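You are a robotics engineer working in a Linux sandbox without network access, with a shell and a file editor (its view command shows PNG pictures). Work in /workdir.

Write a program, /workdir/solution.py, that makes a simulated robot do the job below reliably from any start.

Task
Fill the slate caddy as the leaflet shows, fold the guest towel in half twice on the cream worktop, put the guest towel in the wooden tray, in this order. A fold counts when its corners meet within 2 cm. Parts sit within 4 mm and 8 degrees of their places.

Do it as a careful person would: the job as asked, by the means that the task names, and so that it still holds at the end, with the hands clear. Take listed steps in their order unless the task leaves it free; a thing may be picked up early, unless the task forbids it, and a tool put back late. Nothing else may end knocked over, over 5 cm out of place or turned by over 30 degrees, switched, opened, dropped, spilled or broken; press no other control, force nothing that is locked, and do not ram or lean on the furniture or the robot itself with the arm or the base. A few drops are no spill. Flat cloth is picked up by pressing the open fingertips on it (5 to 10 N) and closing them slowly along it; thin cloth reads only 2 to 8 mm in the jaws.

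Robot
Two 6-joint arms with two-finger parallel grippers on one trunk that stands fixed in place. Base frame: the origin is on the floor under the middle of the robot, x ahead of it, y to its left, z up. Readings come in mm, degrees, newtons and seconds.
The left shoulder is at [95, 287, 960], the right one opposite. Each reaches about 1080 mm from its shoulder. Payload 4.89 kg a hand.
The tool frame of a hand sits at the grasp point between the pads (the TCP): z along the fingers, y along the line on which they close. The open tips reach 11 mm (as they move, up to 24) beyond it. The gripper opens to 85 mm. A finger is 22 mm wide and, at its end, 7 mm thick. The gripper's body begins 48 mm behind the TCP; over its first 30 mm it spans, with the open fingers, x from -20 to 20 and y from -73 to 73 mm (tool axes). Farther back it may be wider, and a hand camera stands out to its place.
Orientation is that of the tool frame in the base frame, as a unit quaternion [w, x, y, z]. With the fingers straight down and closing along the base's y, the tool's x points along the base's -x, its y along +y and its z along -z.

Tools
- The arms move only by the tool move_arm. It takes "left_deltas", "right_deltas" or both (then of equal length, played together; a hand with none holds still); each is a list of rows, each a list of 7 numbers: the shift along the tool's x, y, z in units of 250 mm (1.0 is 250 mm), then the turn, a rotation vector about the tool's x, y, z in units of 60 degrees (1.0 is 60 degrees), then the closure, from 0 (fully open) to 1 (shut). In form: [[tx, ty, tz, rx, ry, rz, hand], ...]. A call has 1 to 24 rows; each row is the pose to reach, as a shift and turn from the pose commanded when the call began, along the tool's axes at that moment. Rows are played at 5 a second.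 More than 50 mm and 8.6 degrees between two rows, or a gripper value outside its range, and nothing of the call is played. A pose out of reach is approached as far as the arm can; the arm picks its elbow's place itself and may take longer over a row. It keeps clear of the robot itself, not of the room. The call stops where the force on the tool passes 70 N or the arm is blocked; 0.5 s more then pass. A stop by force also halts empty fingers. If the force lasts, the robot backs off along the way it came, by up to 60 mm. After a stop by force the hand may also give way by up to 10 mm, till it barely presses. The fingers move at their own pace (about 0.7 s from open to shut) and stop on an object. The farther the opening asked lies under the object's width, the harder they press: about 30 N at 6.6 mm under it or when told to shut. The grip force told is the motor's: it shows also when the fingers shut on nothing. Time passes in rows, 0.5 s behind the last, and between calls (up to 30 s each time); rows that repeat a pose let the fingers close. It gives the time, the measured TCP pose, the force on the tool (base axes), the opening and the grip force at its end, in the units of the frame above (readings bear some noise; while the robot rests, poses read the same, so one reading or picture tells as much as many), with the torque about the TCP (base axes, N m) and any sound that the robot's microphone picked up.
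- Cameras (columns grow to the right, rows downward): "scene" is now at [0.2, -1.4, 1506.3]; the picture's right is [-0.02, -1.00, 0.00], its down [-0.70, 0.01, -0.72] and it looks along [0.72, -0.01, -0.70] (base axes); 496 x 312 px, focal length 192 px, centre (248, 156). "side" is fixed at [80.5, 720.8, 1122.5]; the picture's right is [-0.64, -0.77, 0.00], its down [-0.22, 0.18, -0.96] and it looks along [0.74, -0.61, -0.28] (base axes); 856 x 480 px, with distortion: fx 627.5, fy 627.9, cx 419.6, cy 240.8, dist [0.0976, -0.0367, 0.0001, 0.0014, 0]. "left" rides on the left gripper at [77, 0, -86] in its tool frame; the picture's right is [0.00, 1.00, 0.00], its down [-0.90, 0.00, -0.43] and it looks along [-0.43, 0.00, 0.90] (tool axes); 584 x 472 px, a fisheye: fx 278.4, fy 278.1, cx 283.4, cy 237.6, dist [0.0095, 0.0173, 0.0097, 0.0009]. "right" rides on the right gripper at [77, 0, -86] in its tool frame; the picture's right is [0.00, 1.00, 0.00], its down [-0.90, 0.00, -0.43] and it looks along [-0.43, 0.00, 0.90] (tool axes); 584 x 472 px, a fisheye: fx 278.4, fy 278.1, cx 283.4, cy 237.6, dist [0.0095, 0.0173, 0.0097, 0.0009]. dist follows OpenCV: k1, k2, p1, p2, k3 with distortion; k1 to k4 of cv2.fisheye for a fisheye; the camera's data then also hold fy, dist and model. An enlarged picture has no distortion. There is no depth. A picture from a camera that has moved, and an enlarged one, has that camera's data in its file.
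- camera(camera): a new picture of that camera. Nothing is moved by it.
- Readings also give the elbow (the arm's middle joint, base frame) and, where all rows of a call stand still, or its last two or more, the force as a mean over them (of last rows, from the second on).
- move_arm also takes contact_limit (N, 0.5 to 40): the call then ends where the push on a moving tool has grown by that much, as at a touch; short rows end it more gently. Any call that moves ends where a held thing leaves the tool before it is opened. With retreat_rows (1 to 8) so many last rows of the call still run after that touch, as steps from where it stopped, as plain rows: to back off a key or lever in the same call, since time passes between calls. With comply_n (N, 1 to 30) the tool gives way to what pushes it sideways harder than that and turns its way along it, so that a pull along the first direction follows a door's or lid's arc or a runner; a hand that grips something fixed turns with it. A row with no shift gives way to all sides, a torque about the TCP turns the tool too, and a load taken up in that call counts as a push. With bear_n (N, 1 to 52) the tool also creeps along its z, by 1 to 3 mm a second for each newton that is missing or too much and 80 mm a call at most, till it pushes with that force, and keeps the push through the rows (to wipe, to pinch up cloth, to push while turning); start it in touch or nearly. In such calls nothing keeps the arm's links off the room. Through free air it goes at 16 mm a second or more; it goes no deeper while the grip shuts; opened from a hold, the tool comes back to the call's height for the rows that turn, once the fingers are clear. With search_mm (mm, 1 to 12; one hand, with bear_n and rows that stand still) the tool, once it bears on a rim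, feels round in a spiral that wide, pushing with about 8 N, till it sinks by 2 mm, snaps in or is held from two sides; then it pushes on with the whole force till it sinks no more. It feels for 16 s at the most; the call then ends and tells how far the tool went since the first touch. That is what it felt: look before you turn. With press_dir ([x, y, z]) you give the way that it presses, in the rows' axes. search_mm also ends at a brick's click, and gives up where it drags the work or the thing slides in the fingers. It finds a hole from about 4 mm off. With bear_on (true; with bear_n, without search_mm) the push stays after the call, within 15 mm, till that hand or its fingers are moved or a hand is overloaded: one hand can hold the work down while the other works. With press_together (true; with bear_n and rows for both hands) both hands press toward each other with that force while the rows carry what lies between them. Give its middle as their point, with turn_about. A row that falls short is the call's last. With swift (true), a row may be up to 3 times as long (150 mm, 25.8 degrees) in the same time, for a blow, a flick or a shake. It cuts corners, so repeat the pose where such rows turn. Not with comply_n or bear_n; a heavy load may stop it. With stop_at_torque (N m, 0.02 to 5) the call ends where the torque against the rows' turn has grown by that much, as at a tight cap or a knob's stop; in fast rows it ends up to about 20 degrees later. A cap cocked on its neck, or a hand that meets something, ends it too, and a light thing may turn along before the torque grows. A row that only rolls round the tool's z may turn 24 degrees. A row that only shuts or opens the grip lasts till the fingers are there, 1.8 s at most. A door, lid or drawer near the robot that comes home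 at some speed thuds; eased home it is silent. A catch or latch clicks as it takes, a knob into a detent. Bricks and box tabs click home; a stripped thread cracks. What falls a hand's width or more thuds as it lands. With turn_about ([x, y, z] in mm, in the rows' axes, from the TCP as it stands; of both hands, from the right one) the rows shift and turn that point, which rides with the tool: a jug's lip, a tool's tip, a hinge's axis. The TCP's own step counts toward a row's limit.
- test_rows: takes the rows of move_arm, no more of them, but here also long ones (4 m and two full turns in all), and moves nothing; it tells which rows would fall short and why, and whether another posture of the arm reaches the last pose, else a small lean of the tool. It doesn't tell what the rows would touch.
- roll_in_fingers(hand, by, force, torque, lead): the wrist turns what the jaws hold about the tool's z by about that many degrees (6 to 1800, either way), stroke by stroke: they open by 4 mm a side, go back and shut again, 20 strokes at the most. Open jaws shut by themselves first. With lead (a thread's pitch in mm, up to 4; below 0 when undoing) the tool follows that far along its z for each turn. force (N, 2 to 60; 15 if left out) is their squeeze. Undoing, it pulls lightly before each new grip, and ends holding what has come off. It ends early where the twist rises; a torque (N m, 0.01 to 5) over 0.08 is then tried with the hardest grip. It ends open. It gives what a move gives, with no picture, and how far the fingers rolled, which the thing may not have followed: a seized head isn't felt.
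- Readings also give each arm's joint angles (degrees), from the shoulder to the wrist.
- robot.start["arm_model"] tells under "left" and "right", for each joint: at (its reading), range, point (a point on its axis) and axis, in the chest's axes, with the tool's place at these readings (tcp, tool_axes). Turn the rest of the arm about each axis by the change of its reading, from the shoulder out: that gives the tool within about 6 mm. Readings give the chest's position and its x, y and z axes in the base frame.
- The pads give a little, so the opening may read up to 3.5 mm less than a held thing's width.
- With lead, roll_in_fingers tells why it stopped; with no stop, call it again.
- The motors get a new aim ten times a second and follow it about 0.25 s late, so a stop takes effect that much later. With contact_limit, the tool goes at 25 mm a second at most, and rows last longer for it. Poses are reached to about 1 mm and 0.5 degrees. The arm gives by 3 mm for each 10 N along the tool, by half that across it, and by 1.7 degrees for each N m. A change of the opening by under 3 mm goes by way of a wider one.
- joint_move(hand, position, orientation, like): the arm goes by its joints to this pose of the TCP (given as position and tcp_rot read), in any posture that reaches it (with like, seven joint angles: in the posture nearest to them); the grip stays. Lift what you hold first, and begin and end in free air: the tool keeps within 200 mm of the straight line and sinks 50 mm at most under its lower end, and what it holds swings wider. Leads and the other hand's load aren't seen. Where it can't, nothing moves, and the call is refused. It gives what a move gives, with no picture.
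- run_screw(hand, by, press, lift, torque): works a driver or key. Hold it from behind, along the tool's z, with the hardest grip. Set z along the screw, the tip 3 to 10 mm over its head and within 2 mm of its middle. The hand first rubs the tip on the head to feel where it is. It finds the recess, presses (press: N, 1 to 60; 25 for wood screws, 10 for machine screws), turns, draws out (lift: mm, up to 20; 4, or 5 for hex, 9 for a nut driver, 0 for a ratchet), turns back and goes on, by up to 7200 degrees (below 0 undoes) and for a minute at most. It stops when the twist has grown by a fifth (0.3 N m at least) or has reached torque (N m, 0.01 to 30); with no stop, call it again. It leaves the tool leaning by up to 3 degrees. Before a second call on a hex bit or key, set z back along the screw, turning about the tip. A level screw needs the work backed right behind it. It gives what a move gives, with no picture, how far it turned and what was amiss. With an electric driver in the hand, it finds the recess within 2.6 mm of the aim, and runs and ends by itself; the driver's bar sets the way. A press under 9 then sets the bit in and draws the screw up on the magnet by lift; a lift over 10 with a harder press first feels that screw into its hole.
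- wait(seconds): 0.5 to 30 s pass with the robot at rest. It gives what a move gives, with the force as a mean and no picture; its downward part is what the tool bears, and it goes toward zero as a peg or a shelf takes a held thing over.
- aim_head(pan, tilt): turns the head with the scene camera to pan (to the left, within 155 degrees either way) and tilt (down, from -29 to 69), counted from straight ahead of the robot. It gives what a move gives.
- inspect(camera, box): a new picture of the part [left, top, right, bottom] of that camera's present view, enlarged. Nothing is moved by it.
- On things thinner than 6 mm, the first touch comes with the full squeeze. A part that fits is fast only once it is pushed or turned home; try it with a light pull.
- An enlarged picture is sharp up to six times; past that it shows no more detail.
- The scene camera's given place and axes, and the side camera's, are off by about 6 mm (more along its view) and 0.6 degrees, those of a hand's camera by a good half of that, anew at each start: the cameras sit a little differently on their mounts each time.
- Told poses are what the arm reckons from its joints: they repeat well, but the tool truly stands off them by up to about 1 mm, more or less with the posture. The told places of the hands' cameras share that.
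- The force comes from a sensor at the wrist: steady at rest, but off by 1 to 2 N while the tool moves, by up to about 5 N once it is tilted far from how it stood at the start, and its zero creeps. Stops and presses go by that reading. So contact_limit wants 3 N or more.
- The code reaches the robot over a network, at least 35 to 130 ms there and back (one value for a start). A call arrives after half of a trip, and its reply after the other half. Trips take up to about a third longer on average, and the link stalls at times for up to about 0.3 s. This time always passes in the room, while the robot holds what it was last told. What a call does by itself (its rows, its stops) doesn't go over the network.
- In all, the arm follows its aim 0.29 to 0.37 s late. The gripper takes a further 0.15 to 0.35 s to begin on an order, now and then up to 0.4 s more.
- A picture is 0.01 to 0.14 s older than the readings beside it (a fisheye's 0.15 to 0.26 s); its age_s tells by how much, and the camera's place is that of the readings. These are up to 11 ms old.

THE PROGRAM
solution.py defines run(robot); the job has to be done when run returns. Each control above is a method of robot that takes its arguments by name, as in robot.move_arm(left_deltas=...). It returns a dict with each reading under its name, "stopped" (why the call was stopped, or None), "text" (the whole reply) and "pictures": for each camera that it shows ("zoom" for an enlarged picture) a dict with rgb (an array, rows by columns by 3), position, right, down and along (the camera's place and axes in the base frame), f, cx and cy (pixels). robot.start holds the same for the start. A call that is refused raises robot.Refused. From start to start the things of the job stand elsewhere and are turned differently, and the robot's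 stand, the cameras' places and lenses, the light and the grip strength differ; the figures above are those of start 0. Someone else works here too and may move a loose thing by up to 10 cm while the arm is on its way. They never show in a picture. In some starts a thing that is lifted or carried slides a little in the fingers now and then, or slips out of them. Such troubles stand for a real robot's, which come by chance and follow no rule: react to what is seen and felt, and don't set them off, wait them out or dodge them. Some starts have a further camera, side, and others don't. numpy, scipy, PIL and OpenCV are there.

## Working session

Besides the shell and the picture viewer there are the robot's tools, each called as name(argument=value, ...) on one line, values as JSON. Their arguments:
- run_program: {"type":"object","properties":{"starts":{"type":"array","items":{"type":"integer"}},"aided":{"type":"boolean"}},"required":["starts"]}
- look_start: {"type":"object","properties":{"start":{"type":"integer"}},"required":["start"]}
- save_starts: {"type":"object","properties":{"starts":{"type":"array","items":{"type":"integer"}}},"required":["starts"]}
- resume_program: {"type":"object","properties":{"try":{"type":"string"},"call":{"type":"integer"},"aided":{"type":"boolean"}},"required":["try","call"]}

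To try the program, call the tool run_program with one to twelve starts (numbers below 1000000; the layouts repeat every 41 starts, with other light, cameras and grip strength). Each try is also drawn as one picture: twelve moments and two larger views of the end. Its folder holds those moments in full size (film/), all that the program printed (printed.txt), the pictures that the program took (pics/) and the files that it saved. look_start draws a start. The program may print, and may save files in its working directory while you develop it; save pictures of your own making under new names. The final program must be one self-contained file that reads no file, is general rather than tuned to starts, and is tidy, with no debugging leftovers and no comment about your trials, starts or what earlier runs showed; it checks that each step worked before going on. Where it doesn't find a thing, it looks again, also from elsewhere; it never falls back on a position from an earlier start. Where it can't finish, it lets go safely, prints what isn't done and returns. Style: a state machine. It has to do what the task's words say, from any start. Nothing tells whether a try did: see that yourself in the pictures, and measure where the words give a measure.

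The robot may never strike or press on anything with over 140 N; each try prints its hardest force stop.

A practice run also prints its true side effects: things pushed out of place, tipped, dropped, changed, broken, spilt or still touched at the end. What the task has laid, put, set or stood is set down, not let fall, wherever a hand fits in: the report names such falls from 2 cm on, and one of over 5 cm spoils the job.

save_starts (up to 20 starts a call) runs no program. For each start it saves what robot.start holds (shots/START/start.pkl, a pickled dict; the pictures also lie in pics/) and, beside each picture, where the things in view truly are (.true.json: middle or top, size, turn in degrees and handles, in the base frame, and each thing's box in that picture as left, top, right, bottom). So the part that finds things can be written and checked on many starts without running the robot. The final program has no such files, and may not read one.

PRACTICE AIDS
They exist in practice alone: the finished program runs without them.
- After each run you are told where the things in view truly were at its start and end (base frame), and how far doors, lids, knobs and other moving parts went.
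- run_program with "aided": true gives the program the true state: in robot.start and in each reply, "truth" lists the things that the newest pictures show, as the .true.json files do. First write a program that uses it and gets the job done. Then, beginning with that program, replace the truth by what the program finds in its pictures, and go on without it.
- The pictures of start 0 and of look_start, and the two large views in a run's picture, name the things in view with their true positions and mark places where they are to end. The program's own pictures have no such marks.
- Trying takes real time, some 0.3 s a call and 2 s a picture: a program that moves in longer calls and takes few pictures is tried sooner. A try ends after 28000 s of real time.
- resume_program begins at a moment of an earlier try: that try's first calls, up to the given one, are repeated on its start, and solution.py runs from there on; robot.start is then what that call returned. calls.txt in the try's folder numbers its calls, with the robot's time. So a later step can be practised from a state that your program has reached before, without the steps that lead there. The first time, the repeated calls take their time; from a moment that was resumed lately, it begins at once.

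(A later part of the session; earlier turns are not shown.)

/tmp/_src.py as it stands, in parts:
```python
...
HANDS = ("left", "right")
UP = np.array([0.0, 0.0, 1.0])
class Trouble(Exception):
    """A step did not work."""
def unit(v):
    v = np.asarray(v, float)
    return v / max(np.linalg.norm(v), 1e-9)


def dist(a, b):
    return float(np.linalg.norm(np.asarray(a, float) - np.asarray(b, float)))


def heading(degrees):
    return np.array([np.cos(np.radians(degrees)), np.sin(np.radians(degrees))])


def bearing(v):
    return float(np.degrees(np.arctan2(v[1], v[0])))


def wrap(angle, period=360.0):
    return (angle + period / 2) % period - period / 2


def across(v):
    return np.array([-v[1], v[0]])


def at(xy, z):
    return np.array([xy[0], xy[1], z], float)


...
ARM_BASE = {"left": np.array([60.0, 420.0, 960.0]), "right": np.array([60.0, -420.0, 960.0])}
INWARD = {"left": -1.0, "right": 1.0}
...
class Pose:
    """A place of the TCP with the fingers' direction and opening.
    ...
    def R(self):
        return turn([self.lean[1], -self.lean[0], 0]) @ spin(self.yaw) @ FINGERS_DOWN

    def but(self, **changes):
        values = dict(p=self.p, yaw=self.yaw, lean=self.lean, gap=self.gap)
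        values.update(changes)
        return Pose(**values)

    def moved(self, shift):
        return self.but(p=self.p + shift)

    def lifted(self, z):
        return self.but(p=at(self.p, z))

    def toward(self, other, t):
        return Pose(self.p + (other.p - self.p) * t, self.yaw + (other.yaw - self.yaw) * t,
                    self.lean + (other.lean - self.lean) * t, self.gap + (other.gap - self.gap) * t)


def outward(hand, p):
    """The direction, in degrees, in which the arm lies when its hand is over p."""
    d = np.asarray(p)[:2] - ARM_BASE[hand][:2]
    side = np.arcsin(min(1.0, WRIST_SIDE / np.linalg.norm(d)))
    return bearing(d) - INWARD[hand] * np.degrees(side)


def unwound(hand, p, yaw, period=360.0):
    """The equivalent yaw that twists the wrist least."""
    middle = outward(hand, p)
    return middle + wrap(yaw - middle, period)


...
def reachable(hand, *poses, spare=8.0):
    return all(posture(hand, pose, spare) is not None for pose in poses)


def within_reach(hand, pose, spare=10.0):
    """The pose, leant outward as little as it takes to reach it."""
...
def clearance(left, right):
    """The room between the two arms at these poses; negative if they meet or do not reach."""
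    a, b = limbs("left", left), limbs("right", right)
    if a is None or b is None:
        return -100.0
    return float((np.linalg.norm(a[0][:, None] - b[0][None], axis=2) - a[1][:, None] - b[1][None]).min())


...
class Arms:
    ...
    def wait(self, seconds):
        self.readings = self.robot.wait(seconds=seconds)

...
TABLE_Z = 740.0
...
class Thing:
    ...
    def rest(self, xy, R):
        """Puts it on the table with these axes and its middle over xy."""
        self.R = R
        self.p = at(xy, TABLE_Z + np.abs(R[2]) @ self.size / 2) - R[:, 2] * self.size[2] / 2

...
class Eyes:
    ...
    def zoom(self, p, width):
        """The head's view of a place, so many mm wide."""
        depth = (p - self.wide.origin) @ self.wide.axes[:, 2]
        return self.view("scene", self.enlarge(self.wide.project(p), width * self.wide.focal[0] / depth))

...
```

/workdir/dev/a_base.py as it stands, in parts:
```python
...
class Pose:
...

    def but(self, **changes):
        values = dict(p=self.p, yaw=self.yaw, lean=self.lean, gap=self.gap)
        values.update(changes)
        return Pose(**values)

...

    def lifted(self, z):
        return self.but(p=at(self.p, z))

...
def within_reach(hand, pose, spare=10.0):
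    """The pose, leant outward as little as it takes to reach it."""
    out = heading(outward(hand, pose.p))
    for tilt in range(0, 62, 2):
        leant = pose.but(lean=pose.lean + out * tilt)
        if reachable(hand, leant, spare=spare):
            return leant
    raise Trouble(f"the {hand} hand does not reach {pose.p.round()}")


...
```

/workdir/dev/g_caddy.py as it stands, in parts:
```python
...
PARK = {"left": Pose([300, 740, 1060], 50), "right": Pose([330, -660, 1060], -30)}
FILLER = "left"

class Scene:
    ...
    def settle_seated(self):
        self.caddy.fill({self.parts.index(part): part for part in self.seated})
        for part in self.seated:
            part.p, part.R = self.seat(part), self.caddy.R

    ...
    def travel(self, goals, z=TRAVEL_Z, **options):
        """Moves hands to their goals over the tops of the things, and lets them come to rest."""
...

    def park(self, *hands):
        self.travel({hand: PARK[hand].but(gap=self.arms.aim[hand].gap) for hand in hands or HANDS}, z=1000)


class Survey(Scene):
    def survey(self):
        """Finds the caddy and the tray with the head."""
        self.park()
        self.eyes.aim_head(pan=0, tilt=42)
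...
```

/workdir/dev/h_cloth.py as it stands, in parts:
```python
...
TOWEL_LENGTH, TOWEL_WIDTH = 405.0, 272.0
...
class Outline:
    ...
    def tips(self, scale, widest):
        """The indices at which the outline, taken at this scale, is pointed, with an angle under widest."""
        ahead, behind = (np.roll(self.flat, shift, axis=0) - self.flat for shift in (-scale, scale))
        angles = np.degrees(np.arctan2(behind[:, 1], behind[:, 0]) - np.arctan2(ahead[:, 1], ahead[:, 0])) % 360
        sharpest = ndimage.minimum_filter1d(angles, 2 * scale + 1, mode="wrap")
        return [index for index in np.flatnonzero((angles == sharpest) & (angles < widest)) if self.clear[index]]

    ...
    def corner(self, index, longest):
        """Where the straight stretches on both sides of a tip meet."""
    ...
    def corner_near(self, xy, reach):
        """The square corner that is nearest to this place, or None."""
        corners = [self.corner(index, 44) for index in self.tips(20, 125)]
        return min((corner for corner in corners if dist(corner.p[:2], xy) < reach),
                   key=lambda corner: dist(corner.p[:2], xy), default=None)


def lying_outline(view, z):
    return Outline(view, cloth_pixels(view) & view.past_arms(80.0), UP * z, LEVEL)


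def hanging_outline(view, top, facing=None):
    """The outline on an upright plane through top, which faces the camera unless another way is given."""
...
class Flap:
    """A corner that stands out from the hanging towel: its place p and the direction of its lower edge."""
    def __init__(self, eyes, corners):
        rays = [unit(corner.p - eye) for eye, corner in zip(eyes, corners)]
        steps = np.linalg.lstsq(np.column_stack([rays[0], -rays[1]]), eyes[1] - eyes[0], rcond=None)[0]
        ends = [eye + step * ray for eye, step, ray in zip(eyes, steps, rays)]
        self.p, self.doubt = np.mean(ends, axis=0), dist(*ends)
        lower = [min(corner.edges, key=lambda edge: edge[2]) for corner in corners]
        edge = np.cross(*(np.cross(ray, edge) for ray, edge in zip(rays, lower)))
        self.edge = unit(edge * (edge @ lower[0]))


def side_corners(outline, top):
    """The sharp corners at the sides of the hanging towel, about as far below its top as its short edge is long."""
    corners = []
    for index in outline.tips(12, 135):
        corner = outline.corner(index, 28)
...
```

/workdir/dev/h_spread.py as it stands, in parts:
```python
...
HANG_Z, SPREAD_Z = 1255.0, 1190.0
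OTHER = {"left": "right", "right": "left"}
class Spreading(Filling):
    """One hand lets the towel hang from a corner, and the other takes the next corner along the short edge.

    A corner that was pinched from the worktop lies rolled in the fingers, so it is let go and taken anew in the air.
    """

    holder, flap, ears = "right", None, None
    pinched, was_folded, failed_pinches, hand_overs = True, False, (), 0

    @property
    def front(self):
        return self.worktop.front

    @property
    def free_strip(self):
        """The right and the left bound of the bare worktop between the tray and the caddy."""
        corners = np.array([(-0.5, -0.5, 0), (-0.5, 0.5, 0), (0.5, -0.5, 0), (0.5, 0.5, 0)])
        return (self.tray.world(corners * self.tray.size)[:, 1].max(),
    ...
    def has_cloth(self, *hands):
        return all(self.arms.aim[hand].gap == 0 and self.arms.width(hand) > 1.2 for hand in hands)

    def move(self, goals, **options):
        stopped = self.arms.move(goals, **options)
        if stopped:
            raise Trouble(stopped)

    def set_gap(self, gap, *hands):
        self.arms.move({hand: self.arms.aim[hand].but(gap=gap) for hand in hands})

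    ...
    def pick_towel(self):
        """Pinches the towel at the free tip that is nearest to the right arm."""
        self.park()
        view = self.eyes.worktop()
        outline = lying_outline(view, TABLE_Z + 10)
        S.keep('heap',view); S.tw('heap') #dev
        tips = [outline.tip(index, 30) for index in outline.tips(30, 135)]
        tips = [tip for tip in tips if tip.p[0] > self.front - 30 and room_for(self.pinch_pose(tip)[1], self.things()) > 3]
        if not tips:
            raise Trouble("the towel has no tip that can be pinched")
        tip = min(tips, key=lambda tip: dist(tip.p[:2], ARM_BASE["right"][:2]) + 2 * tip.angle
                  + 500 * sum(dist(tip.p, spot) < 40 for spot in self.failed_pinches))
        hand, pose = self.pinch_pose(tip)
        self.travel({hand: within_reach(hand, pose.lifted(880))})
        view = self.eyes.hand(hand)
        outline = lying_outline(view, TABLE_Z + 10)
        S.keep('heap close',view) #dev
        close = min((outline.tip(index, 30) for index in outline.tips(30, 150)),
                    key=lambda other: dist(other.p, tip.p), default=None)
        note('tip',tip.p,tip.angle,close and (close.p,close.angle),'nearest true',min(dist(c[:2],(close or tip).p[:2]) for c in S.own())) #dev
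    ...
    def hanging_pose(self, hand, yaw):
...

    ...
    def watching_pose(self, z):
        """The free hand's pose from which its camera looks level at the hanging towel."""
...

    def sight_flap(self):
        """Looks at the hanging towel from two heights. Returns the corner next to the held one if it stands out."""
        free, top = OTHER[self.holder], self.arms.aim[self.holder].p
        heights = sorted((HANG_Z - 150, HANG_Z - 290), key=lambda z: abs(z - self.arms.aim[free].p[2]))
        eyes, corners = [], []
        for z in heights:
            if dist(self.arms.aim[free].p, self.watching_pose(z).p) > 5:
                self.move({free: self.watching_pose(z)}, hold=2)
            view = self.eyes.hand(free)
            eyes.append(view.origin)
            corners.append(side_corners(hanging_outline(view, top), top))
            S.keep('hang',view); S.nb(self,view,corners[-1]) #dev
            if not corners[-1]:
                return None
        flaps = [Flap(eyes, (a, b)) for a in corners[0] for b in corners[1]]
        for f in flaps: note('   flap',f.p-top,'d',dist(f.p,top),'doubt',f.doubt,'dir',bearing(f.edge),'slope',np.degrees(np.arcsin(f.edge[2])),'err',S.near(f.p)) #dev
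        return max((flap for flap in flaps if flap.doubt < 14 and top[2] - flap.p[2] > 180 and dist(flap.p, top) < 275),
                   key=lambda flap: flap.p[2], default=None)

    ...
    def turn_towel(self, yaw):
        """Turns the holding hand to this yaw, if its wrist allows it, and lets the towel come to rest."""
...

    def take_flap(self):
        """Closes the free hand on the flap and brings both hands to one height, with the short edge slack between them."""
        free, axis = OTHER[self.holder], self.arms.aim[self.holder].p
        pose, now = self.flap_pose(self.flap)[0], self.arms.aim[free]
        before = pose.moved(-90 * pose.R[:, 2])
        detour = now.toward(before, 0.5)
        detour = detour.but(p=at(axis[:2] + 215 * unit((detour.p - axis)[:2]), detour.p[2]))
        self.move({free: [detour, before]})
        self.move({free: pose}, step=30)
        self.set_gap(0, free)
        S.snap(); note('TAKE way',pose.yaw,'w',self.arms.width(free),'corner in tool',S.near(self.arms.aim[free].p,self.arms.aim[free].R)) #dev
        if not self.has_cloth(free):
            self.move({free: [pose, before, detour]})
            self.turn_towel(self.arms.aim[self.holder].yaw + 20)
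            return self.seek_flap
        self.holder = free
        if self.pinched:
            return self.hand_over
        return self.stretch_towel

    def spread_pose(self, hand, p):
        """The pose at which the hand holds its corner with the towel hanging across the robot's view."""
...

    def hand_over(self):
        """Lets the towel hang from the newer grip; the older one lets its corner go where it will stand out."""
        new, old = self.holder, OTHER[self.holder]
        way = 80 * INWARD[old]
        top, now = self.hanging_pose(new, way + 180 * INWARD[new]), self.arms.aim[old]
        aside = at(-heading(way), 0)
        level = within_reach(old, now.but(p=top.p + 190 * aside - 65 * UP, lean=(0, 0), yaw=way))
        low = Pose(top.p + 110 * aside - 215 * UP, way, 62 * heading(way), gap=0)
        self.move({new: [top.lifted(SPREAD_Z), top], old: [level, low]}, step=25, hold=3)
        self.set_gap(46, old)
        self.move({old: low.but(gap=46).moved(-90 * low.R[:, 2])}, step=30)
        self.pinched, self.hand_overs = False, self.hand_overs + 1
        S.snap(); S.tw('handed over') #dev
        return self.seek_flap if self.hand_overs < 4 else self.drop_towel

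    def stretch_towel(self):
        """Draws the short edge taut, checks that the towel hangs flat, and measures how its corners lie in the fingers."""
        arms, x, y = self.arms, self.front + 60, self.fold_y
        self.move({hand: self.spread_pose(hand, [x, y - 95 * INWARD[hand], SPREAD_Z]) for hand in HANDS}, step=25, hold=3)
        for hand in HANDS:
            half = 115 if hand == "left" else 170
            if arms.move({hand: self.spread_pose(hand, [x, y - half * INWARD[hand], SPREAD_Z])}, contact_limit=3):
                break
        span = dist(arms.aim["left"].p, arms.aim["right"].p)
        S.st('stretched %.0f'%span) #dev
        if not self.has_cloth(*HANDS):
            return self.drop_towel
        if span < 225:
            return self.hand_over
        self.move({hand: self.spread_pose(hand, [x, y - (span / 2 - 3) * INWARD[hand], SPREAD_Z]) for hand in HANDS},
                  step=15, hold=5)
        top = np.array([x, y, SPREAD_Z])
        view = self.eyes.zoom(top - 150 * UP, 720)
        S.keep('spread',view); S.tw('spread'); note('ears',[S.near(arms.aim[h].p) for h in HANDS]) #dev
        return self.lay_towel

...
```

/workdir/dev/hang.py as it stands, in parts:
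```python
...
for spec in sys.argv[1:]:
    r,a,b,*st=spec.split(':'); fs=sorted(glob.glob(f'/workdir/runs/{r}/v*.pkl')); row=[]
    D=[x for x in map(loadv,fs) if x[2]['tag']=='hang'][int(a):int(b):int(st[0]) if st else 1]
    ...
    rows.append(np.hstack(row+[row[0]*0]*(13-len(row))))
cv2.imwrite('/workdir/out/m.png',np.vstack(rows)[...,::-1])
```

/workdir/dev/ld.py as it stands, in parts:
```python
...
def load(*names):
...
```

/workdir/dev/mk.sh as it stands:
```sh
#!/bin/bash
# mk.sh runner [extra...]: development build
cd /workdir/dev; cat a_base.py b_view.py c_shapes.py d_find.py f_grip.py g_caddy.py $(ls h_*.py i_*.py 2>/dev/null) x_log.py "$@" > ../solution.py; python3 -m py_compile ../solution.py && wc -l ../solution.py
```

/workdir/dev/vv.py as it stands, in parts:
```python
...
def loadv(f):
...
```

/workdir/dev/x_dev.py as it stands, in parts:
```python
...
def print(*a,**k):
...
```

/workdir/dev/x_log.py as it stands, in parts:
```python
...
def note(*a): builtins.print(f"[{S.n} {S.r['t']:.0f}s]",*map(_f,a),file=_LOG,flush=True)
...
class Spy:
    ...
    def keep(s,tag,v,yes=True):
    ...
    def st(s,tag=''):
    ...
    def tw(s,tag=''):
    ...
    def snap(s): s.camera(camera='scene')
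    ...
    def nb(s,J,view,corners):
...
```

```bash
cd /workdir && python3 - <<'E'
import re
p='dev/h_spread.py'; s=open(p).read()
a=s.index('    def sight_flap(self):'); b=s.index('    def take_flap(self):')
s=s[:a]+'''    def watch_corners(self, z):
        """The camera's place at this height and the side corners that it shows, once they are at rest."""
        free, top = OTHER[self.holder], self.arms.aim[self.holder].p
        if dist(self.arms.aim[free].p, self.watching_pose(z).p) > 5:
            self.move({free: self.watching_pose(z)}, hold=2)
        before = []
        for _ in range(5):
            view = self.eyes.hand(free)
            corners = side_corners(hanging_outline(view, top), top)
            S.keep('hang',view); S.nb(self,view,corners) #dev
            if not corners or any(dist(a.p, b.p) < 3 for a in corners for b in before):
                break
            before = corners
            self.arms.wait(0.7)
        return view.origin, corners

    def sight_flap(self):
        """Looks at the hanging towel from two heights. Returns the corner next to the held one if it stands out."""
        top, now = (self.arms.aim[hand].p for hand in (self.holder, OTHER[self.holder]))
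        first, second = sorted((HANG_Z - 150, HANG_Z - 290), key=lambda z: abs(z - now[2]))
        eye, corners = self.watch_corners(first)
        if not corners:
            return None
        other_eye, others = self.watch_corners(second)
        flaps = [Flap((eye, other_eye), (a, b)) for a in corners for b in others]
        for f in flaps: note('   flap',f.p-top,'d',dist(f.p,top),'doubt',f.doubt,'dir',bearing(f.edge),'slope',np.degrees(np.arcsin(f.edge[2])),'err',S.near(f.p)) #dev
        return max((flap for flap in flaps if flap.fits_under(top)), key=lambda flap: flap.p[2], default=None)

    def flap_pose(self, flap):
        """The free hand's pose with its fingers round the flap, or None if the flap is turned too far from it."""
        free, direction = OTHER[self.holder], bearing(flap.edge)
        for way in sorted(np.arange(0, 106, 5) * INWARD[free], key=lambda way: abs(wrap(way - direction))):
            pose = Pose(flap.p + 12 * UP, way, 66 * heading(way), gap=46)
            pose = pose.moved(2 * pose.R[:, 2] + 10 * pose.R[:, 1] * (pose.R[:, 1] @ flap.edge))
            if abs(wrap(way - direction)) < 36 and reachable(free, pose, pose.moved(-90 * pose.R[:, 2])):
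                return pose
        return None

    def seek_flap(self):
        """Turns the towel step by step till the next corner stands out toward the free hand."""
        hand, free = self.holder, OTHER[self.holder]
        self.move({free: self.watching_pose(HANG_Z - 150)}, hold=2)
        wanted = self.arms.aim[hand].yaw
        poses = [self.hanging_pose(hand, wanted + 26 * step) for step in range(-13, 14)]
        poses = [pose for pose in poses if reachable(hand, pose)]
        while poses:
            pose = min(poses, key=lambda pose: abs(pose.yaw - wanted))
            poses.remove(pose)
            self.move({hand: pose}, rows=int(abs(pose.yaw - self.arms.aim[hand].yaw) / 6) + 2, hold=6)
            if not self.has_cloth(hand):
                break
            self.flap = self.sight_flap()
            if self.flap and self.flap_pose(self.flap):
                return self.take_flap
            if self.flap:
                wanted = unwound(hand, pose.p, pose.yaw + 80 * INWARD[free] - bearing(self.flap.edge))
        return self.drop_towel

'''+s[b:]
s=s.replace("pose, now = self.flap_pose(self.flap)[0], self.arms.aim[free]","pose, now = self.flap_pose(self.flap), self.arms.aim[free]")
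s=s.replace("""            self.turn_towel(self.arms.aim[self.holder].yaw + 20)
            return self.seek_flap
""","""            self.misses += 1
            return self.seek_flap if self.misses < 3 else self.drop_towel
""")
s=s.replace("""    holder, flap, ears = "right", None, None
    pinched, was_folded, failed_pinches, hand_overs = True, False, (), 0
""","""    holder, flap, ears = "right", None, None
    pinched, was_folded, tail = True, False, None
    tried_tips, misses, hand_overs = (), 0, 0
""")
s=s.replace("failed_pinches","tried_tips")
s=s.replace("""        self.holder, self.pinched, self.was_folded, self.tried_tips, self.hand_overs = hand, True, False, (), 0
""","""        self.holder, self.pinched, self.was_folded, self.tail = hand, True, False, None
        self.tried_tips, self.misses, self.hand_overs = (), 0, 0
""")
s=s.replace('''        """Pinches the towel at the free tip that is nearest to the right arm."""''','''        """Pinches the towel at a free tip: at its tail if it was drawn out, else at one near the right arm."""''')
s=s.replace("""        tip = min(tips, key=lambda tip: dist(tip.p[:2], ARM_BASE["right"][:2]) + 2 * tip.angle
""","""        near = ARM_BASE["right"][:2] if self.tail is None else self.tail
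        tip = min(tips, key=lambda tip: dist(tip.p[:2], near) + 2 * tip.angle
""")
s=s.replace("return self.seek_flap if self.hand_overs < 4 else self.drop_towel","return self.seek_flap if self.hand_overs < 6 else self.drop_towel")
a=s.index("        if span < 225:"); 
s=s[:a]+'''        if span < 215:
            return self.hand_over
        self.move({hand: self.spread_pose(hand, [x, y - (span / 2 - 3) * INWARD[hand], SPREAD_Z]) for hand in HANDS},
                  step=15, hold=5)
        top = np.array([x, y, SPREAD_Z])
        view = self.eyes.zoom(top - 150 * UP, 720)
        S.keep('spread',view); S.tw('spread'); note('true ears',[S.near(arms.aim[h].p) for h in HANDS]) #dev
        points = hanging_outline(view, top, heading(0)).points
        levels = [points[abs(SPREAD_Z - depth - points[:, 2]) < 8, 1] for depth in range(40, 350, 50)]
        note('widths',[np.ptp(l) if len(l) else 0 for l in levels]) #dev
        if not all(len(level) and abs(np.ptp(level) - TOWEL_WIDTH) < 16 for level in levels):
            return self.hand_over
        self.ears = {}
        for hand in HANDS:
            inward, rise = ((points - arms.aim[hand].p)[:, 1:] * (INWARD[hand], 1)).T
            self.ears[hand] = np.clip([-inward[abs(rise + 45) < 8].min(), rise[abs(inward - 25) < 6].max(initial=-20) - 3],
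                                      (0, -20), (24, 6))
        note('ears',list(self.ears.values())) #dev
        return self.lay_towel

    def drop_towel(self):
        """Lays the towel down, drawing it out so that its lowest corner stays free as a tail, and lets go."""
        arms = self.arms
        holding = [hand for hand in (self.holder, OTHER[self.holder]) if self.has_cloth(hand)][:1]
        for hand in HANDS:
            if hand not in holding:
                self.set_gap(46, hand)
                self.park(hand)
        for hand in holding:
            right, left = self.free_strip
            y = min(right + 50, left - 330)
            self.tail = np.array([self.front + 40, y])
            spots = [(40, y, HANG_Z), (130, y + 130, HANG_Z - 90), (200, y + 230, HANG_Z - 230), (220, y + 230, 900),
                     (150, y + 230, 790)]
            poses = [Pose([self.front + x, y, z], outward(hand, (self.front + x, y)), gap=0) for x, y, z in spots]
            self.move({hand: within_reach(hand, poses[0].lifted(max(arms.aim[hand].p[2], 1000)))}, step=25)
            self.move({hand: within_reach(hand, poses[0])}, step=25, hold=5)
            self.move({hand: [within_reach(hand, pose) for pose in poses[1:]]}, step=25)
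            self.set_gap(60, hand)
        return self.pick_towel
'''
open(p,'w').write(s)
p='dev/h_cloth.py'; s=open(p).read()
s=s.replace('''        self.edge = unit(edge * (edge @ lower[0]))
''','''        self.edge = unit(edge * (edge @ lower[0]))

    def fits_under(self, top):
        """Whether it can be the end of a short edge that hangs from top."""
        depth, aside = top[2] - self.p[2], dist(top[:2], self.p[:2])
        return self.doubt < 10 and 185 < depth < 258 and aside < 150 and self.edge[2] > -0.68
''')
open(p,'w').write(s)
p='dev/g_caddy.py'; s=open(p).read()
s=s.replace('''    def park(self, *hands):
        self.travel(''','''    def park(self, *hands):
        """Takes the hands out of the head's view; one that lies level first backs off and rights itself."""
        for hand in hands or HANDS:
            now = self.arms.aim[hand]
            if np.linalg.norm(now.lean) > 55:
                back = now.moved(-50 * now.R[:, 2]) if reachable(hand, now.moved(-50 * now.R[:, 2])) else now
                self.arms.move({hand: [back, back.lifted(max(back.p[2], 880)), READY[hand].but(gap=now.gap)]})
        self.travel(''')
s=s.replace('''FILLER = "left"''','''READY = {"left": Pose([540, 300, 1060]), "right": Pose([540, -300, 1060])}
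FILLER = "left"''')
open(p,'w').write(s)
E
cat > dev/i_fold.py <<'E'


# ----------------------------------------------------------------------------
# States: folding the towel and putting it in the tray
# ----------------------------------------------------------------------------

HALF_LENGTH, HALF_WIDTH = 200.0, 138.0
OVERHANG = 27.0


class Sheet:
    """The folded towel as the head sees it: its two near corners, its width and its length."""

    def __init__(self, view, thickness):
        near, far = (lying_outline(view, TABLE_Z + height) for height in (2, thickness))
        middle = near.flat.mean(axis=0)
        corners = [near.corner(index, 60) for index in near.tips(20, 125)]
        self.corners = {}
        for hand in HANDS:
            way = np.array([-1.0, -INWARD[hand]])
            found = [corner.p[:2] for corner in corners if np.all((corner.p[:2] - middle) * way > 30)]
            if not found:
                raise Trouble("the towel's near corners are not in view")
            self.corners[hand] = max(found, key=lambda p: p @ way)
        self.near = np.mean(list(self.corners.values()), axis=0)
        self.along = unit(self.corners["left"] - self.corners["right"])
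        self.away = -across(self.along)
        self.width = dist(*self.corners.values())
        self.length = np.percentile((far.flat - self.near) @ self.away, 92)
        self.fullness = near.area / (self.width * np.ptp(near.flat @ self.away))

    @property
    def skew(self):
        return bearing(self.away)


class Folding(Spreading):
    """The towel is folded with its corners over the worktop's front edge, where level fingers can clamp them."""

    hems = sheet = None

    def see_sheet(self, thickness):
        self.park()
        view = self.eyes.zoom(np.array([self.front + 80, self.fold_y, TABLE_Z]), 640)
        S.keep('sheet',view); S.tw('sheet') #dev
        self.sheet = sheet = Sheet(view, thickness)
        note('sheet',list(sheet.corners.values()),'w',sheet.width,'l',sheet.length,'skew',sheet.skew,'full',sheet.fullness) #dev
        return sheet

    def sweep(self, *places, **options):
        """Moves both hands with the towel between them; a place holds an x and y for each hand, and a height."""
        self.move({hand: [self.spread_pose(hand, at(xy[hand], z)) for xy, z in places] for hand in HANDS}, **options)
        if not self.has_cloth(*HANDS):
            raise Trouble("the towel slipped from the fingers")

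    def abreast(self, x):
        return {hand: (self.front + x, self.arms.aim[hand].p[1]) for hand in HANDS}

    def lay_towel(self):
        """Draws the towel's lower half out on the worktop and finds its two corners."""
        self.sweep((self.abreast(10), SPREAD_Z), step=12, hold=5)
        self.sweep(*[(self.abreast(x), z) for x, z in ((20, 1160), (100, 1135), (160, 1100), (265, 985))], step=22, hold=3)
        view = self.eyes.zoom(np.array([self.front + 60, self.fold_y, TABLE_Z]), 480)
        S.keep('laid',view); S.tw('laid') #dev
        outline = lying_outline(view, TABLE_Z + 2)
        corners = {hand: outline.corner_near(self.abreast(35)[hand], 60) for hand in HANDS}
        note('hems',[c and (c.p,c.angle) for c in corners.values()]) #dev
        if None in corners.values() or abs(dist(*(corner.p for corner in corners.values())) - TOWEL_WIDTH) > 14:
            return self.stretch_towel
        self.hems = {hand: corner.p[:2] for hand, corner in corners.items()}
        return self.fold_lengthwise

    def fold_lengthwise(self):
        """Brings the held corners back onto the lying ones. Let go, a corner falls over by what the fingers held."""
        shift = np.mean([self.hems[hand][1] + INWARD[hand] * self.ears[hand][0] - self.arms.aim[hand].p[1] for hand in HANDS])
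        ends = {hand: np.array([self.hems[hand][0] + 24 + self.ears[hand][1], self.arms.aim[hand].p[1] + shift])
                for hand in HANDS}
        self.sweep(*[({hand: end + (x, 0) for hand, end in ends.items()}, z)
                     for x, z in ((195, 960), (105, 890), (35, 820), (0, 783))], step=22, hold=2)
        S.snap(); S.tw('held down') #dev
        self.set_gap(40, *HANDS)
        self.move({hand: self.arms.aim[hand].moved([-20, 0, 45]) for hand in HANDS}, step=15)
        self.was_folded = True
        return self.check_first_fold

    def is_placed(self, sheet):
        right, left = self.free_strip
        return (abs(self.front - OVERHANG - sheet.near[0]) < 5 and abs(sheet.skew) < 2
                and right + 25 < sheet.corners["right"][1] and sheet.corners["left"][1] < left - 25)

    def check_first_fold(self):
        sheet = self.see_sheet(16)
        if abs(sheet.width - TOWEL_WIDTH) > 12 or abs(sheet.length - HALF_LENGTH) > 9 or sheet.fullness < 0.9:
            note('BAD first fold') #dev
            #return self.pick_towel
        return self.fold_across if self.is_placed(sheet) else self.slide_towel

    def slide_towel(self):
        """Presses open fingers on the folded towel and slides it square to the worktop's edge, its corners over it."""
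        sheet = self.sheet
        spot = sheet.near + 100 * sheet.away
        hand = min(HANDS, key=lambda hand: dist(spot, ARM_BASE[hand][:2]))
        pose = within_reach(hand, Pose(at(spot, 790), sheet.skew))
        self.travel({hand: pose})
        self.arms.move({hand: pose.lifted(TABLE_Z + 5)}, contact_limit=5)
        shift = np.array([self.front - OVERHANG, self.fold_y]) + (100, 0) - spot
        now = self.arms.aim[hand]
        goal = now.moved(at(shift + 4 * unit(shift), 0)).but(yaw=0)
        self.move({hand: goal}, step=12, rows=3, hold=1, bear_n=6, press_dir=(now.R.T @ -UP).tolist())
        S.st('slid') #dev
        self.move({hand: self.arms.aim[hand].moved(UP * 40)}, step=20)
        return self.check_first_fold

    def level_pose(self, y, z, yaw, gap=0.0):
        """A pose with level fingers whose tips are just before the worktop's edge."""
        return Pose([self.front - 28, y, z], yaw, (86, 0), gap)

    def fold_ways(self, near, far):
        """The arcs along which the two hands take the towel's right edge over onto its left one."""
        right, left = (self.sheet.corners[hand] for hand in ("right", "left"))
        tube = right + 186 * self.sheet.away + 15 * self.sheet.along
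        end = left + 186 * self.sheet.away - 32 * self.sheet.along
        ways = {near: [], far: []}
        for angle in (0, 20, 45, 70, 90, 110, 135, 160, 180):
            (cos, sin), share = heading(angle), angle / 180
            t = (1 - cos) / 2
            ways[near].append(self.level_pose((right[1] + 14) * (1 - t) + (left[1] - 14) * t,
                                              TABLE_Z + 3 + 100 * sin + 20 * share, angle - 90))
            spot = tube * (1 - t) + end * t - (6 * min(1.0, angle / 20), 0)
            ways[far].append(within_reach(far, Pose(at(spot, TABLE_Z + 35 + 85 * sin + 25 * share), 0, (0, 3), 0)))
        return ways

    def fold_across(self):
        """One hand clamps the two right corners, the other pinches the first fold's end, and both turn the half over."""
        arms = self.arms
        near, far = max((HANDS, HANDS[::-1]), key=lambda hands: min(
            clearance(*poses) for poses in zip(*map(self.fold_ways(*hands).get, HANDS))))
        ways = self.fold_ways(near, far)
        note('near',near,[clearance(*poses) for poses in zip(*map(ways.get, HANDS))]) #dev
        clamp, pinch = ways[near][0].but(gap=44), ways[far][0].but(gap=44)
        self.clamp(near, clamp)
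        self.travel({far: pinch.lifted(790)})
        self.pinch(far, pinch, 10, 5)
        S.snap(); S.tw('pinched') #dev
        self.move({hand: way[1:5] for hand, way in ways.items()}, step=20)
        S.st('top'); S.keep('top',self.eyes.zoom(np.array([self.front + 80, self.fold_y, TABLE_Z]), 480)) #dev
        self.move({hand: way[5:] for hand, way in ways.items()}, step=20, hold=2)
        S.st('down'); S.keep('down',self.eyes.zoom(np.array([self.front + 80, self.fold_y, TABLE_Z]), 480)); S.tw('down') #dev
        self.set_gap(36, far)
        self.move({far: [arms.aim[far].moved(shift) for shift in ((0, 20, 10), (0, 35, 60), (0, 35, 140))]}, step=25)
        self.park(far)
        S.snap(); S.tw('far gone') #dev
        self.set_gap(22, near)
        S.snap(); S.tw('opened') #dev
        self.move({near: arms.aim[near].moved([-40, 0, 0])}, step=20)
        return self.check_second_fold

    def clamp(self, hand, pose):
        """Brings level fingers from the front round the corners that overhang, and shuts them."""
        before = pose.moved([-45, 0, 0])
        self.travel({hand: READY[hand].but(gap=pose.gap)})
        self.move({hand: [before.lifted(880), before]})
        if self.arms.move({hand: pose}, contact_limit=8):
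            note('clamp touched') #dev
            self.move({hand: self.arms.aim[hand].moved([-3, 0, 0])})
        self.set_gap(0, hand)
        S.st('clamp'); S.snap(); S.tw('clamp') #dev

    def check_second_fold(self):
        sheet = self.see_sheet(34)
        return self.stow_towel

    def stow_towel(self):
        """Carries the towel by its four corners with level fingers, and lays it in the tray from the far end on."""
        hand, sheet = "right", self.sheet
        pose = self.level_pose(sheet.corners["left"][1] - 20, TABLE_Z + 10, 90, gap=60)
        self.clamp(hand, pose)
        (x, y), pose = self.tray.p[:2] + (0, 46), pose.but(gap=0)
        def q(x, y, z, lean): return pose.but(p=[x, y, z], lean=(lean, 0))
        x0, y0 = pose.p[:2]
        self.move({hand: [q(x0 + 5, y0, 790, 84), q(x0 + 45, y0, 870, 80), q(x0 + 130, y0, 940, 78), q(x0 + 170, y0, 985, 78)]}, step=20)
        S.st('lifted'); S.keep('lifted',self.eyes.zoom(np.array([self.front + 100, y0, 850]), 480)); S.tw('lifted') #dev
        self.move({hand: q(x + 100, y, 985, 78)}, step=25, hold=4)
        S.keep('over',self.eyes.zoom(np.array([x, y - 46, 800]), 480)) #dev
        self.move({hand: [q(x + 85, y, 945, 78), q(x + 45, y, 910, 78), q(x - 40, y, 850, 78)]}, step=15)
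        S.keep('half',self.eyes.zoom(np.array([x, y - 46, 780]), 480)) #dev
        self.move({hand: [q(x - 90, y, 810, 78), q(x - 105, y, 793, 78)]}, step=15, hold=2)
        S.st('in'); S.keep('in',self.eyes.zoom(np.array([x, y - 46, 760]), 480)); S.tw('in') #dev
        self.set_gap(28, hand)
        S.snap(); S.tw('opened') #dev
        self.move({hand: self.arms.aim[hand].moved(-45 * self.arms.aim[hand].R[:, 2])}, step=15)
        return self.check_tray

    def check_tray(self):
        self.park()
        S.keep('tray',self.eyes.zoom(self.tray.p, 400)); S.tw('tray') #dev
        return None
E
cat > /tmp/rt.py <<'E'
from vv import *
def line(h,a,b,n=20): return ''.join('.' if reachable(h,a.toward(b,t),spare=0) else 'X' for t in np.linspace(0,1,n))
def wr(h,a,b): return min(dist((p:=a.toward(b,t)).p[:2]-242*p.R[:2,2],(0,0)) for t in np.linspace(0,1,20))
for front in (595,645):
  for ty in (-435,-335,-285,-235):
    fy=ty+276
    for h,y,yaw in (('left',fy-122,-90),('left',fy+122,90),('right',fy-122,-90),('right',fy+122,90),('right',fy+116,90)):
        for lean in (86,):
            P=Pose([front-28,y,743],yaw,(lean,0),44); B=P.moved([-45,0,0]); U=B.lifted(880)
            print(front,ty,h,y,yaw,reachable(h,P),line(h,B,U,6),line(h,U,READY[h]),round(wr(h,U,READY[h])))
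    x=front+175; P=Pose([x-105,ty+46,793],90,(78,0),28); B=P.moved(-95*P.R[:,2]); U=B.lifted(880)
    print('   tray',reachable('right',P),line('right',P,B,6),line('right',U,READY['right']),reachable('right',P.but(p=[x+100,ty+46,985])), reachable('right',P.but(p=[front+142,fy+116,985])))
E
dev/py /tmp/rt.py
```

```text
595 -435 left -281 -90 True ...... .................... 335
595 -435 left -37 90 True ...... .................... 283
595 -435 right -281 -90 False XXXXXX XXX................. 397
595 -435 right -37 90 True ...... .................... 283
595 -435 right -43 90 True ...... .................... 284
   tray True .XXXXX X................... True True
595 -335 left -181 -90 True ...... .................... 312
595 -335 left 63 90 True ...... .................... 288
595 -335 right -181 -90 False XXXXXX XX.................. 334
595 -335 right 63 90 True ...... .................... 287
595 -335 right 57 90 True ...... .................... 286
   tray True ..XXXX X................... True True
595 -285 left -131 -90 True ...... .................... 301
595 -285 left 113 90 False XXXXX. .................... 302
595 -285 right -131 -90 False XXXXXX X................... 310
595 -285 right 113 90 True ...... .................... 296
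595 -285 right 107 90 True ...... .................... 295
   tray True ....XX .................... True True
595 -235 left -81 -90 True ...... .................... 290
595 -235 left 163 90 False XXXXXX X................... 324
595 -235 right -81 -90 True XX.... .................... 292
595 -235 right 163 90 True ...... .................... 308
595 -235 right 157 90 True ...... .................... 306
   tray True ...... .................... True True
645 -435 left -281 -90 True ...... .................... 368
645 -435 left -37 90 True ...... .................... 332
645 -435 right -281 -90 False XXXXXX XX.................. 434
645 -435 right -37 90 True ...... .................... 333
645 -435 right -43 90 True ...... .................... 333
   tray True ....XX .................... True True
645 -335 left -181 -90 True ...... .................... 350
645 -335 left 63 90 True ...... .................... 337
645 -335 right -181 -90 False XXXXXX X................... 377
645 -335 right 63 90 True ...... .................... 334
645 -335 right 57 90 True ...... .................... 333
   tray True .....X .................... True True
645 -285 left -131 -90 True ...... .................... 342
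645 -285 left 113 90 True XX.... .................... 349
645 -285 right -131 -90 True XXX... .................... 356
645 -285 right 113 90 True ...... .................... 340
645 -285 right 107 90 True ...... .................... 339
   tray True ...... .................... True True
645 -235 left -81 -90 True ...... .................... 335
645 -235 left 163 90 False XXXXX. .................... 369
645 -235 right -81 -90 True ...... .................... 340
645 -235 right 163 90 True ...... .................... 347
645 -235 right 157 90 True ...... .................... 346
   tray True ...... .................... True True
```

```bash
cd /workdir && python3 - <<'E'
p='dev/a_base.py'; s=open(p).read()
s=s.replace('''    """The pose, leant outward as little as it takes to reach it."""
    out = heading(outward(hand, pose.p))
    for tilt in range(0, 62, 2):
        leant = pose.but(lean=pose.lean + out * tilt)''','''    """The pose, leant as little as it takes to reach it: outward or, if its fingers lie level, downward."""
    way = -unit(pose.lean) if pose.level else heading(outward(hand, pose.p))
    for tilt in range(0, 62, 2):
        leant = pose.but(lean=pose.lean + way * tilt)''')
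s=s.replace('''    def but(self, **changes):''','''    @property
    def level(self):
        return np.linalg.norm(self.lean) > 62

    def but(self, **changes):''')
s=s.replace('''    def lifted(self, z):''','''    def backed(self, length):
        return self.moved(-length * self.R[:, 2])

    def lifted(self, z):''')
open(p,'w').write(s)
p='dev/g_caddy.py'; s=open(p).read()
s=s.replace('''            if np.linalg.norm(now.lean) > 55:
                back = now.moved(-50 * now.R[:, 2]) if reachable(hand, now.moved(-50 * now.R[:, 2])) else now
                self.arms.move({hand: [back, back.lifted(max(back.p[2], 880)), READY[hand].but(gap=now.gap)]})
''','''            if now.level:
                way = [within_reach(hand, now.backed(45).lifted(max(z, now.backed(45).p[2]))) for z in (0, 880)]
                self.arms.move({hand: way + [READY[hand].but(gap=now.gap)]}, step=30)
''')
open(p,'w').write(s)
p='dev/h_spread.py'; s=open(p).read()
s=s.replace("pose.moved(-90 * pose.R[:, 2])","pose.backed(90)").replace("low.but(gap=46).moved(-90 * low.R[:, 2])","low.but(gap=46).backed(90)")
s=s.replace("pose = pose.moved(2 * pose.R[:, 2] + 10","pose = pose.backed(-2).moved(10")
open(p,'w').write(s)
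p='dev/i_fold.py'; s=open(p).read()
s=s.replace("""        self.move({near: arms.aim[near].moved([-40, 0, 0])}, step=20)
""","")
s=s.replace("""        self.move({hand: self.arms.aim[hand].moved(-45 * self.arms.aim[hand].R[:, 2])}, step=15)
""","")
s=s.replace("""        before = pose.moved([-45, 0, 0])
""","""        before = within_reach(hand, pose.backed(45))
""")
s=s.replace("[before.lifted(880), before]","[within_reach(hand, before.lifted(880)), before]")
open(p,'w').write(s)
E
cat >> dev/x_log.py <<'E'
def _plain(v):
    if isinstance(v,Thing): return ('T',v.name)
    if isinstance(v,(Pose,Grip,Flap,Sheet)): return ('O',type(v).__name__,{k:_plain(x) for k,x in vars(v).items()})
    if isinstance(v,dict): return ('D',{k:_plain(x) for k,x in v.items()})
    if isinstance(v,list): return ('L',[_plain(x) for x in v])
    if callable(v): return ('M',v.__name__)
    return ('V',v)
def _unplain(J,v,T):
    k=v[0]
    if k=='T': return T[v[1]]
    if k=='O':
        c=globals()[v[1]]; o=c.__new__(c); vars(o).update({a:_unplain(J,x,T) for a,x in v[2].items()}); return o
    if k=='D': return {a:_unplain(J,x,T) for a,x in v[1].items()}
    if k=='L': return [_unplain(J,x,T) for x in v[1]]
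    if k=='M': return getattr(J,v[1])
    return v[1]
def snapshot(J,name):
    d=dict(state=name,n=S.n,t=S.r['t'],pos=[S.r[h+'_position'] for h in HANDS],truth=S.truth,
        attrs={k:_plain(v) for k,v in vars(J).items() if k not in('robot','arms','eyes') and not callable(v)},aim=_plain(J.arms.aim),
        things={t.name:(t.p,t.R) for t in (J.caddy,J.tray,J.leaflet,J.worktop,*J.parts)},
        cams={k:(c.error,c.white) for k,c in J.eyes.cameras.items()},area=J.eyes.area)
    pickle.dump(d,open(f'snap_{S.n:04d}.pkl','wb'))
def restore(J):
    import glob
    J.arms.wait(0.5); r=S.r; pos=np.array([r[h+'_position'] for h in HANDS]); best=None
    for f in glob.glob('/workdir/runs/*/snap_*.pkl'):
        d=pickle.load(open(f,'rb')); e=np.abs(pos-d['pos']).sum()+abs(r['t']-0.7-d['t'])
        if best is None or e<best[0]: best=(e,f,d)
    e,f,d=best; S.n=d['n']+1; S.truth=d['truth']; note('RESUME',f,e,d['state'])
    T={t.name:t for t in (J.caddy,J.tray,J.leaflet,J.worktop,*J.parts)}
    for n,(p,R) in d['things'].items(): T[n].p,T[n].R=p,R
    for k,v in d['attrs'].items(): setattr(J,k,_unplain(J,v,T))
    for k,(e,w) in d['cams'].items(): J.eyes.cameras[k].error,J.eyes.cameras[k].white=e,w
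    J.eyes.area=d['area']; J.arms.aim=_unplain(J,d['aim'],T)
    if J.seated: J.settle_seated()
    J.eyes.wide=J.eyes.view('scene',S.camera(camera='scene')['pictures']['scene'])
    return getattr(J,d['state'])
E
cat > dev/r_towel.py <<'E'

STOP=('none',)
def run(robot):
    global S
    S=Spy(robot); J=Folding(S); S.job=J
    J.choose_part=J.pick_towel; J.read_leaflet=J.note_parts=lambda v:None
    state=J.survey if robot.start.get('t',1)<0.01 else restore(J)
    for _ in range(45):
        if not state: break
        note('STATE',state.__name__); snapshot(J,state.__name__)
        if state.__name__ in STOP: break
        try: state=state()
        except Exception: note('EXC',traceback.format_exc()); break
    note('end',time.time()-S.t0)
E
cat > /tmp/mksnap.py <<'E'
from vv import *
for s in (0,5,11,16,23):
    fs=sorted(glob.glob(f'/workdir/runs/026_start{s}/v*.pkl')); cams={}
    for f in fs:
        v,T,d=loadv(f)
        if d['tag']=='spread': cams['scene']=(d['error'],d['white']); sp=d
        elif d['tag']=='hang': cams[min(HANDS,key=lambda h:d['aim'][h]['p'][2])]=(d['error'],d['white'])
    last=open(f'/workdir/runs/026_start{s}/calls.txt').read().strip().split('\n')[-1].split()
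    front=sp['view']['area'][0,0]; things=dict(sp['things']); things['worktop']=(np.array([front+350,0,710.]),np.eye(3))
    aim=('D',{h:('O','Pose',{k:('V',(0.0 if k=='gap' else x)) for k,x in a.items()}) for h,a in sp['aim'].items()})
    C=np.array(sp['truth']['guest towel']['own_corners']); ears={}
    for h in HANDS:
        p=sp['aim'][h]['p']; c=C[np.argmin(np.linalg.norm(C-p,axis=1))]-p; ears[h]=np.array([-c[1]*INWARD[h],c[2]])
    pickle.dump(dict(state='lay_towel',n=int(last[0]),t=float(last[1]),pos=[sp['aim'][h]['p'] for h in HANDS],truth=sp['truth'],attrs=dict(ears=('V',ears),pinched=('V',False)),aim=aim,things=things,cams=cams,area=sp['view']['area']),open(f'/workdir/runs/026_start{s}/snap_{int(last[0]):04d}.pkl','wb'))
    print(s,last,front,list(cams),things['tray'][0])
E
dev/py /tmp/mksnap.py; dev/mk.sh r_towel.py
```

```text
0 ['109', '198.2', 's', 'inspect'] 646.0733068140551 ['left', 'right', 'scene'] [ 820.26757195 -335.41213609  740.        ]
5 ['97', '160.8', 's', 'inspect'] 596.246527430214 ['left', 'right', 'scene'] [ 771.01826236 -284.47001359  740.        ]
11 ['66', '111.6', 's', 'inspect'] 645.3894226865137 ['left', 'right', 'scene'] [ 819.90090639 -434.3918056   740.        ]
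16 ['119', '209.8', 's', 'inspect'] 595.4100763623177 ['left', 'right', 'scene'] [ 769.48304054 -235.79761009  740.        ]
23 ['128', '246.9', 's', 'inspect'] 596.0900596435368 ['left', 'right', 'scene'] [ 770.40414515 -235.85491516  740.        ]
2234 ../solution.py
```

resume_program(try="026_start11", call=66, aided=true)

```text
start 11: the program ran to its end; ended at 216 s after 46 calls; force stops 0; side effects: none; picture: runs/027_start11/film.png
truly, at the start (base frame, mm): slate caddy middle [874.0, 134.0, 753.0], turned 73.0 degrees; mini shampoo middle [969.0, 391.0, 780.0], turned -163.0 degrees; mini conditioner middle [714.0, 283.0, 780.0], turned -98.0 degrees; mini lotion middle [826.0, 435.0, 780.0], turned -119.0 degrees; mini shower gel middle [832.0, 258.0, 780.0], turned -31.0 degrees; guest soap middle [914.0, 276.0, 770.0], turned -2.0 degrees; dental kit middle [818.0, 347.0, 782.0], turned -152.0 degrees; guest towel middle [805.0, -170.0, 762.0], its own corners [[823.0, -87.0, 743.0], [763.0, -207.0, 743.0], [763.0, -294.0, 750.0], [872.0, -113.0, 744.0]], 26% lying open; cream worktop top [1005.0, -100.0, 740.0], turned -90.0 degrees; towel tray top [820.0, -435.0, 746.0], turned -90.0 degrees
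truly, at the end (base frame, mm): slate caddy middle [874.0, 134.0, 753.0], turned 73.0 degrees; mini shampoo middle [969.0, 391.0, 780.0], turned -163.0 degrees; mini conditioner middle [714.0, 283.0, 780.0], turned -98.0 degrees; mini lotion middle [826.0, 435.0, 780.0], turned -119.0 degrees; mini shower gel middle [832.0, 258.0, 780.0], turned -31.0 degrees; guest soap middle [914.0, 276.0, 770.0], turned -2.0 degrees; dental kit middle [818.0, 347.0, 782.0], turned -152.0 degrees; guest towel middle [719.0, -85.0, 752.0], its own corners [[629.0, -27.0, 737.0], [627.0, -28.0, 743.0], [614.0, -24.0, 746.0], [612.0, -25.0, 759.0]], 28% lying open; cream worktop top [1005.0, -100.0, 740.0], turned -90.0 degrees; towel tray top [820.0, -435.0, 746.0], turned -90.0 degrees
```

```bash
cd /workdir && cut -c1-200 runs/027_start11/log.txt; cat > dev/tags.py <<'E'
# tags.py run[,run..] tag[,tag..] cols width [crop]: montage of kept views
from vv import *
ims=[]; cols,w=int(sys.argv[3]),int(sys.argv[4]); crop=float(sys.argv[5]) if len(sys.argv)>5 else 1
for r in sys.argv[1].split(','):
  for dd in sorted(glob.glob(f'/workdir/runs/{r}')):
    for f in sorted(glob.glob(dd+'/v*.pkl')):
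        d=pickle.load(open(f,'rb'))
        if d['tag'] in sys.argv[2].split(','):
            im=d['view']['rgb']; m=int(im.shape[1]*(1-crop)/2); im=im[:,m:im.shape[1]-m]
            im=cv2.resize(im,(w,int(w*312/496/crop)),interpolation=cv2.INTER_CUBIC); im=np.clip(im*(215/np.percentile(im,95)),0,255).astype(np.uint8)
            cv2.putText(im,dd.split('start')[-1]+' '+d['tag'],(3,14),0,0.5,(255,0,0),1,cv2.LINE_AA); ims.append(im)
ims+=[ims[0]*0]*(-len(ims)%cols)
cv2.imwrite('/workdir/out/m.png',np.vstack([np.hstack(ims[i:i+cols]) for i in range(0,len(ims),cols)])[...,::-1]); print(len(ims))
E
dev/py dev/tags.py 027_start11 laid,sheet,top,down,lifted,over,half,in,tray 3 496
```

```text
[67 113s] RESUME /workdir/runs/026_start11/snap_0066.pkl 0.70 lay_towel
[68 113s] STATE lay_towel
[71 120s]     towel laid [[675 -17 743] [914 -21 975] [910 -297 975] [677 -291 743]] open 0.58 top 983.0
[71 120s] hems [[[675.3 -16.4 742.0] 88.0] [[677.6 -292.3 742.0] 95.9]]
[71 120s] STATE fold_lengthwise
[73 125s]     towel held down [[675 -17 743] [691 -17 774] [692 -292 775] [676 -291 743]] open 0.50 top 778.0
[75 128s] STATE check_first_fold
[78 134s]     towel sheet [[675 -17 743] [673 -18 749] [673 -291 749] [677 -291 743]] open 0.50 top 764.0
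[78 134s] sheet [[675.1 -16.6] [677.0 -294.5]] w 278.0 l 198.5 skew 0.41 full 0.97
[78 134s] STATE slide_towel
[81 144s] slid l [300, 740, 1059] F[0.0, 0.3, 0.4] w40.3 r [716, -157, 758] F[2.0, 0.2, 5.8] w85.1
[82 145s] STATE check_first_fold
[84 150s]     towel sheet [[622 -17 731] [617 -18 741] [616 -293 736] [624 -294 727]] open 0.51 top 766.0
[84 150s] sheet [[614.1 -15.8] [612.1 -293.1]] w 277.2 l 203.6 skew -0.41 full 0.95
[84 150s] STATE slide_towel
[87 158s] slid l [300, 740, 1059] F[0.1, 0.0, 0.3] w40.3 r [721, -158, 758] F[-0.8, 1.2, 5.2] w85.1
[88 160s] STATE check_first_fold
[90 165s]     towel sheet [[623 -23 735] [620 -24 745] [619 -293 743] [624 -294 732]] open 0.50 top 763.0
[90 165s] sheet [[618.8 -22.1] [616.4 -294.5]] w 272.5 l 199.6 skew -0.52 full 0.97
[90 165s] STATE fold_across
[90 165s] near left [113.0 106.1 104.0 104.4 105.2 105.2 107.4 111.7 116.2]
[94 178s] clamp l [618, -280, 745] F[2.2, 1.0, 3.4] w5.0 r [332, -661, 1059] F[0.8, -0.4, 0.7] w85.1
[95 178s]     towel clamp [[623 -23 735] [620 -23 745] [619 -293 746] [623 -295 743]] open 0.50 top 763.0
[98 189s] pinch l [618, -280, 746] F[2.2, 1.1, 2.0] w5.0 r [804, -281, 769] F[-1.5, 2.0, 10.7] w8.9
[99 189s]     towel pinched [[633 -23 742] [632 -24 748] [619 -293 746] [623 -295 744]] open 0.48 top 770.0
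[100 192s] top l [617, -158, 853] F[1.2, 0.7, -0.2] w5.0 r [797, -169, 867] F[0.7, 0.0, 0.2] w8.2
[102 196s] down l [618, -37, 762] F[3.1, 0.9, 0.9] w5.0 r [798, -55, 799] F[-1.6, 0.0, 0.2] w8.2
[103 196s]     towel down [[634 -27 738] [632 -27 743] [620 -28 761] [624 -17 763]] open 0.24 top 801.0
[107 205s]     towel far gone [[633 -27 738] [631 -28 743] [619 -28 761] [623 -17 763]] open 0.28 top 775.0
[109 207s]     towel opened [[633 -28 732] [630 -28 735] [612 -26 759] [613 -25 768]] open 0.28 top 774.0
[109 207s] STATE check_second_fold
[112 216s]     towel sheet [[629 -27 737] [627 -28 743] [614 -24 746] [612 -25 759]] open 0.28 top 775.0
[112 216s] EXC Traceback (most recent call last):
  File "solution.py", line 2232, in run
    try: state=state()
               ~~~~~^^
  File "solution.py", line 2110, in check_second_fold
    sheet = self.see_sheet(34)
  File "solution.py", line 1987, in see_sheet
    self.sheet = sheet = Sheet(view, thickness)
                         ~~~~~^^^^^^^^^^^^^^^^^
  File "solution.py", line 1964, in __init__
    raise Trouble("the towel's near corners are not in view")
<run_path>.Trouble: the towel's near corners are not in view

[112 216s] end 313.5
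9
```

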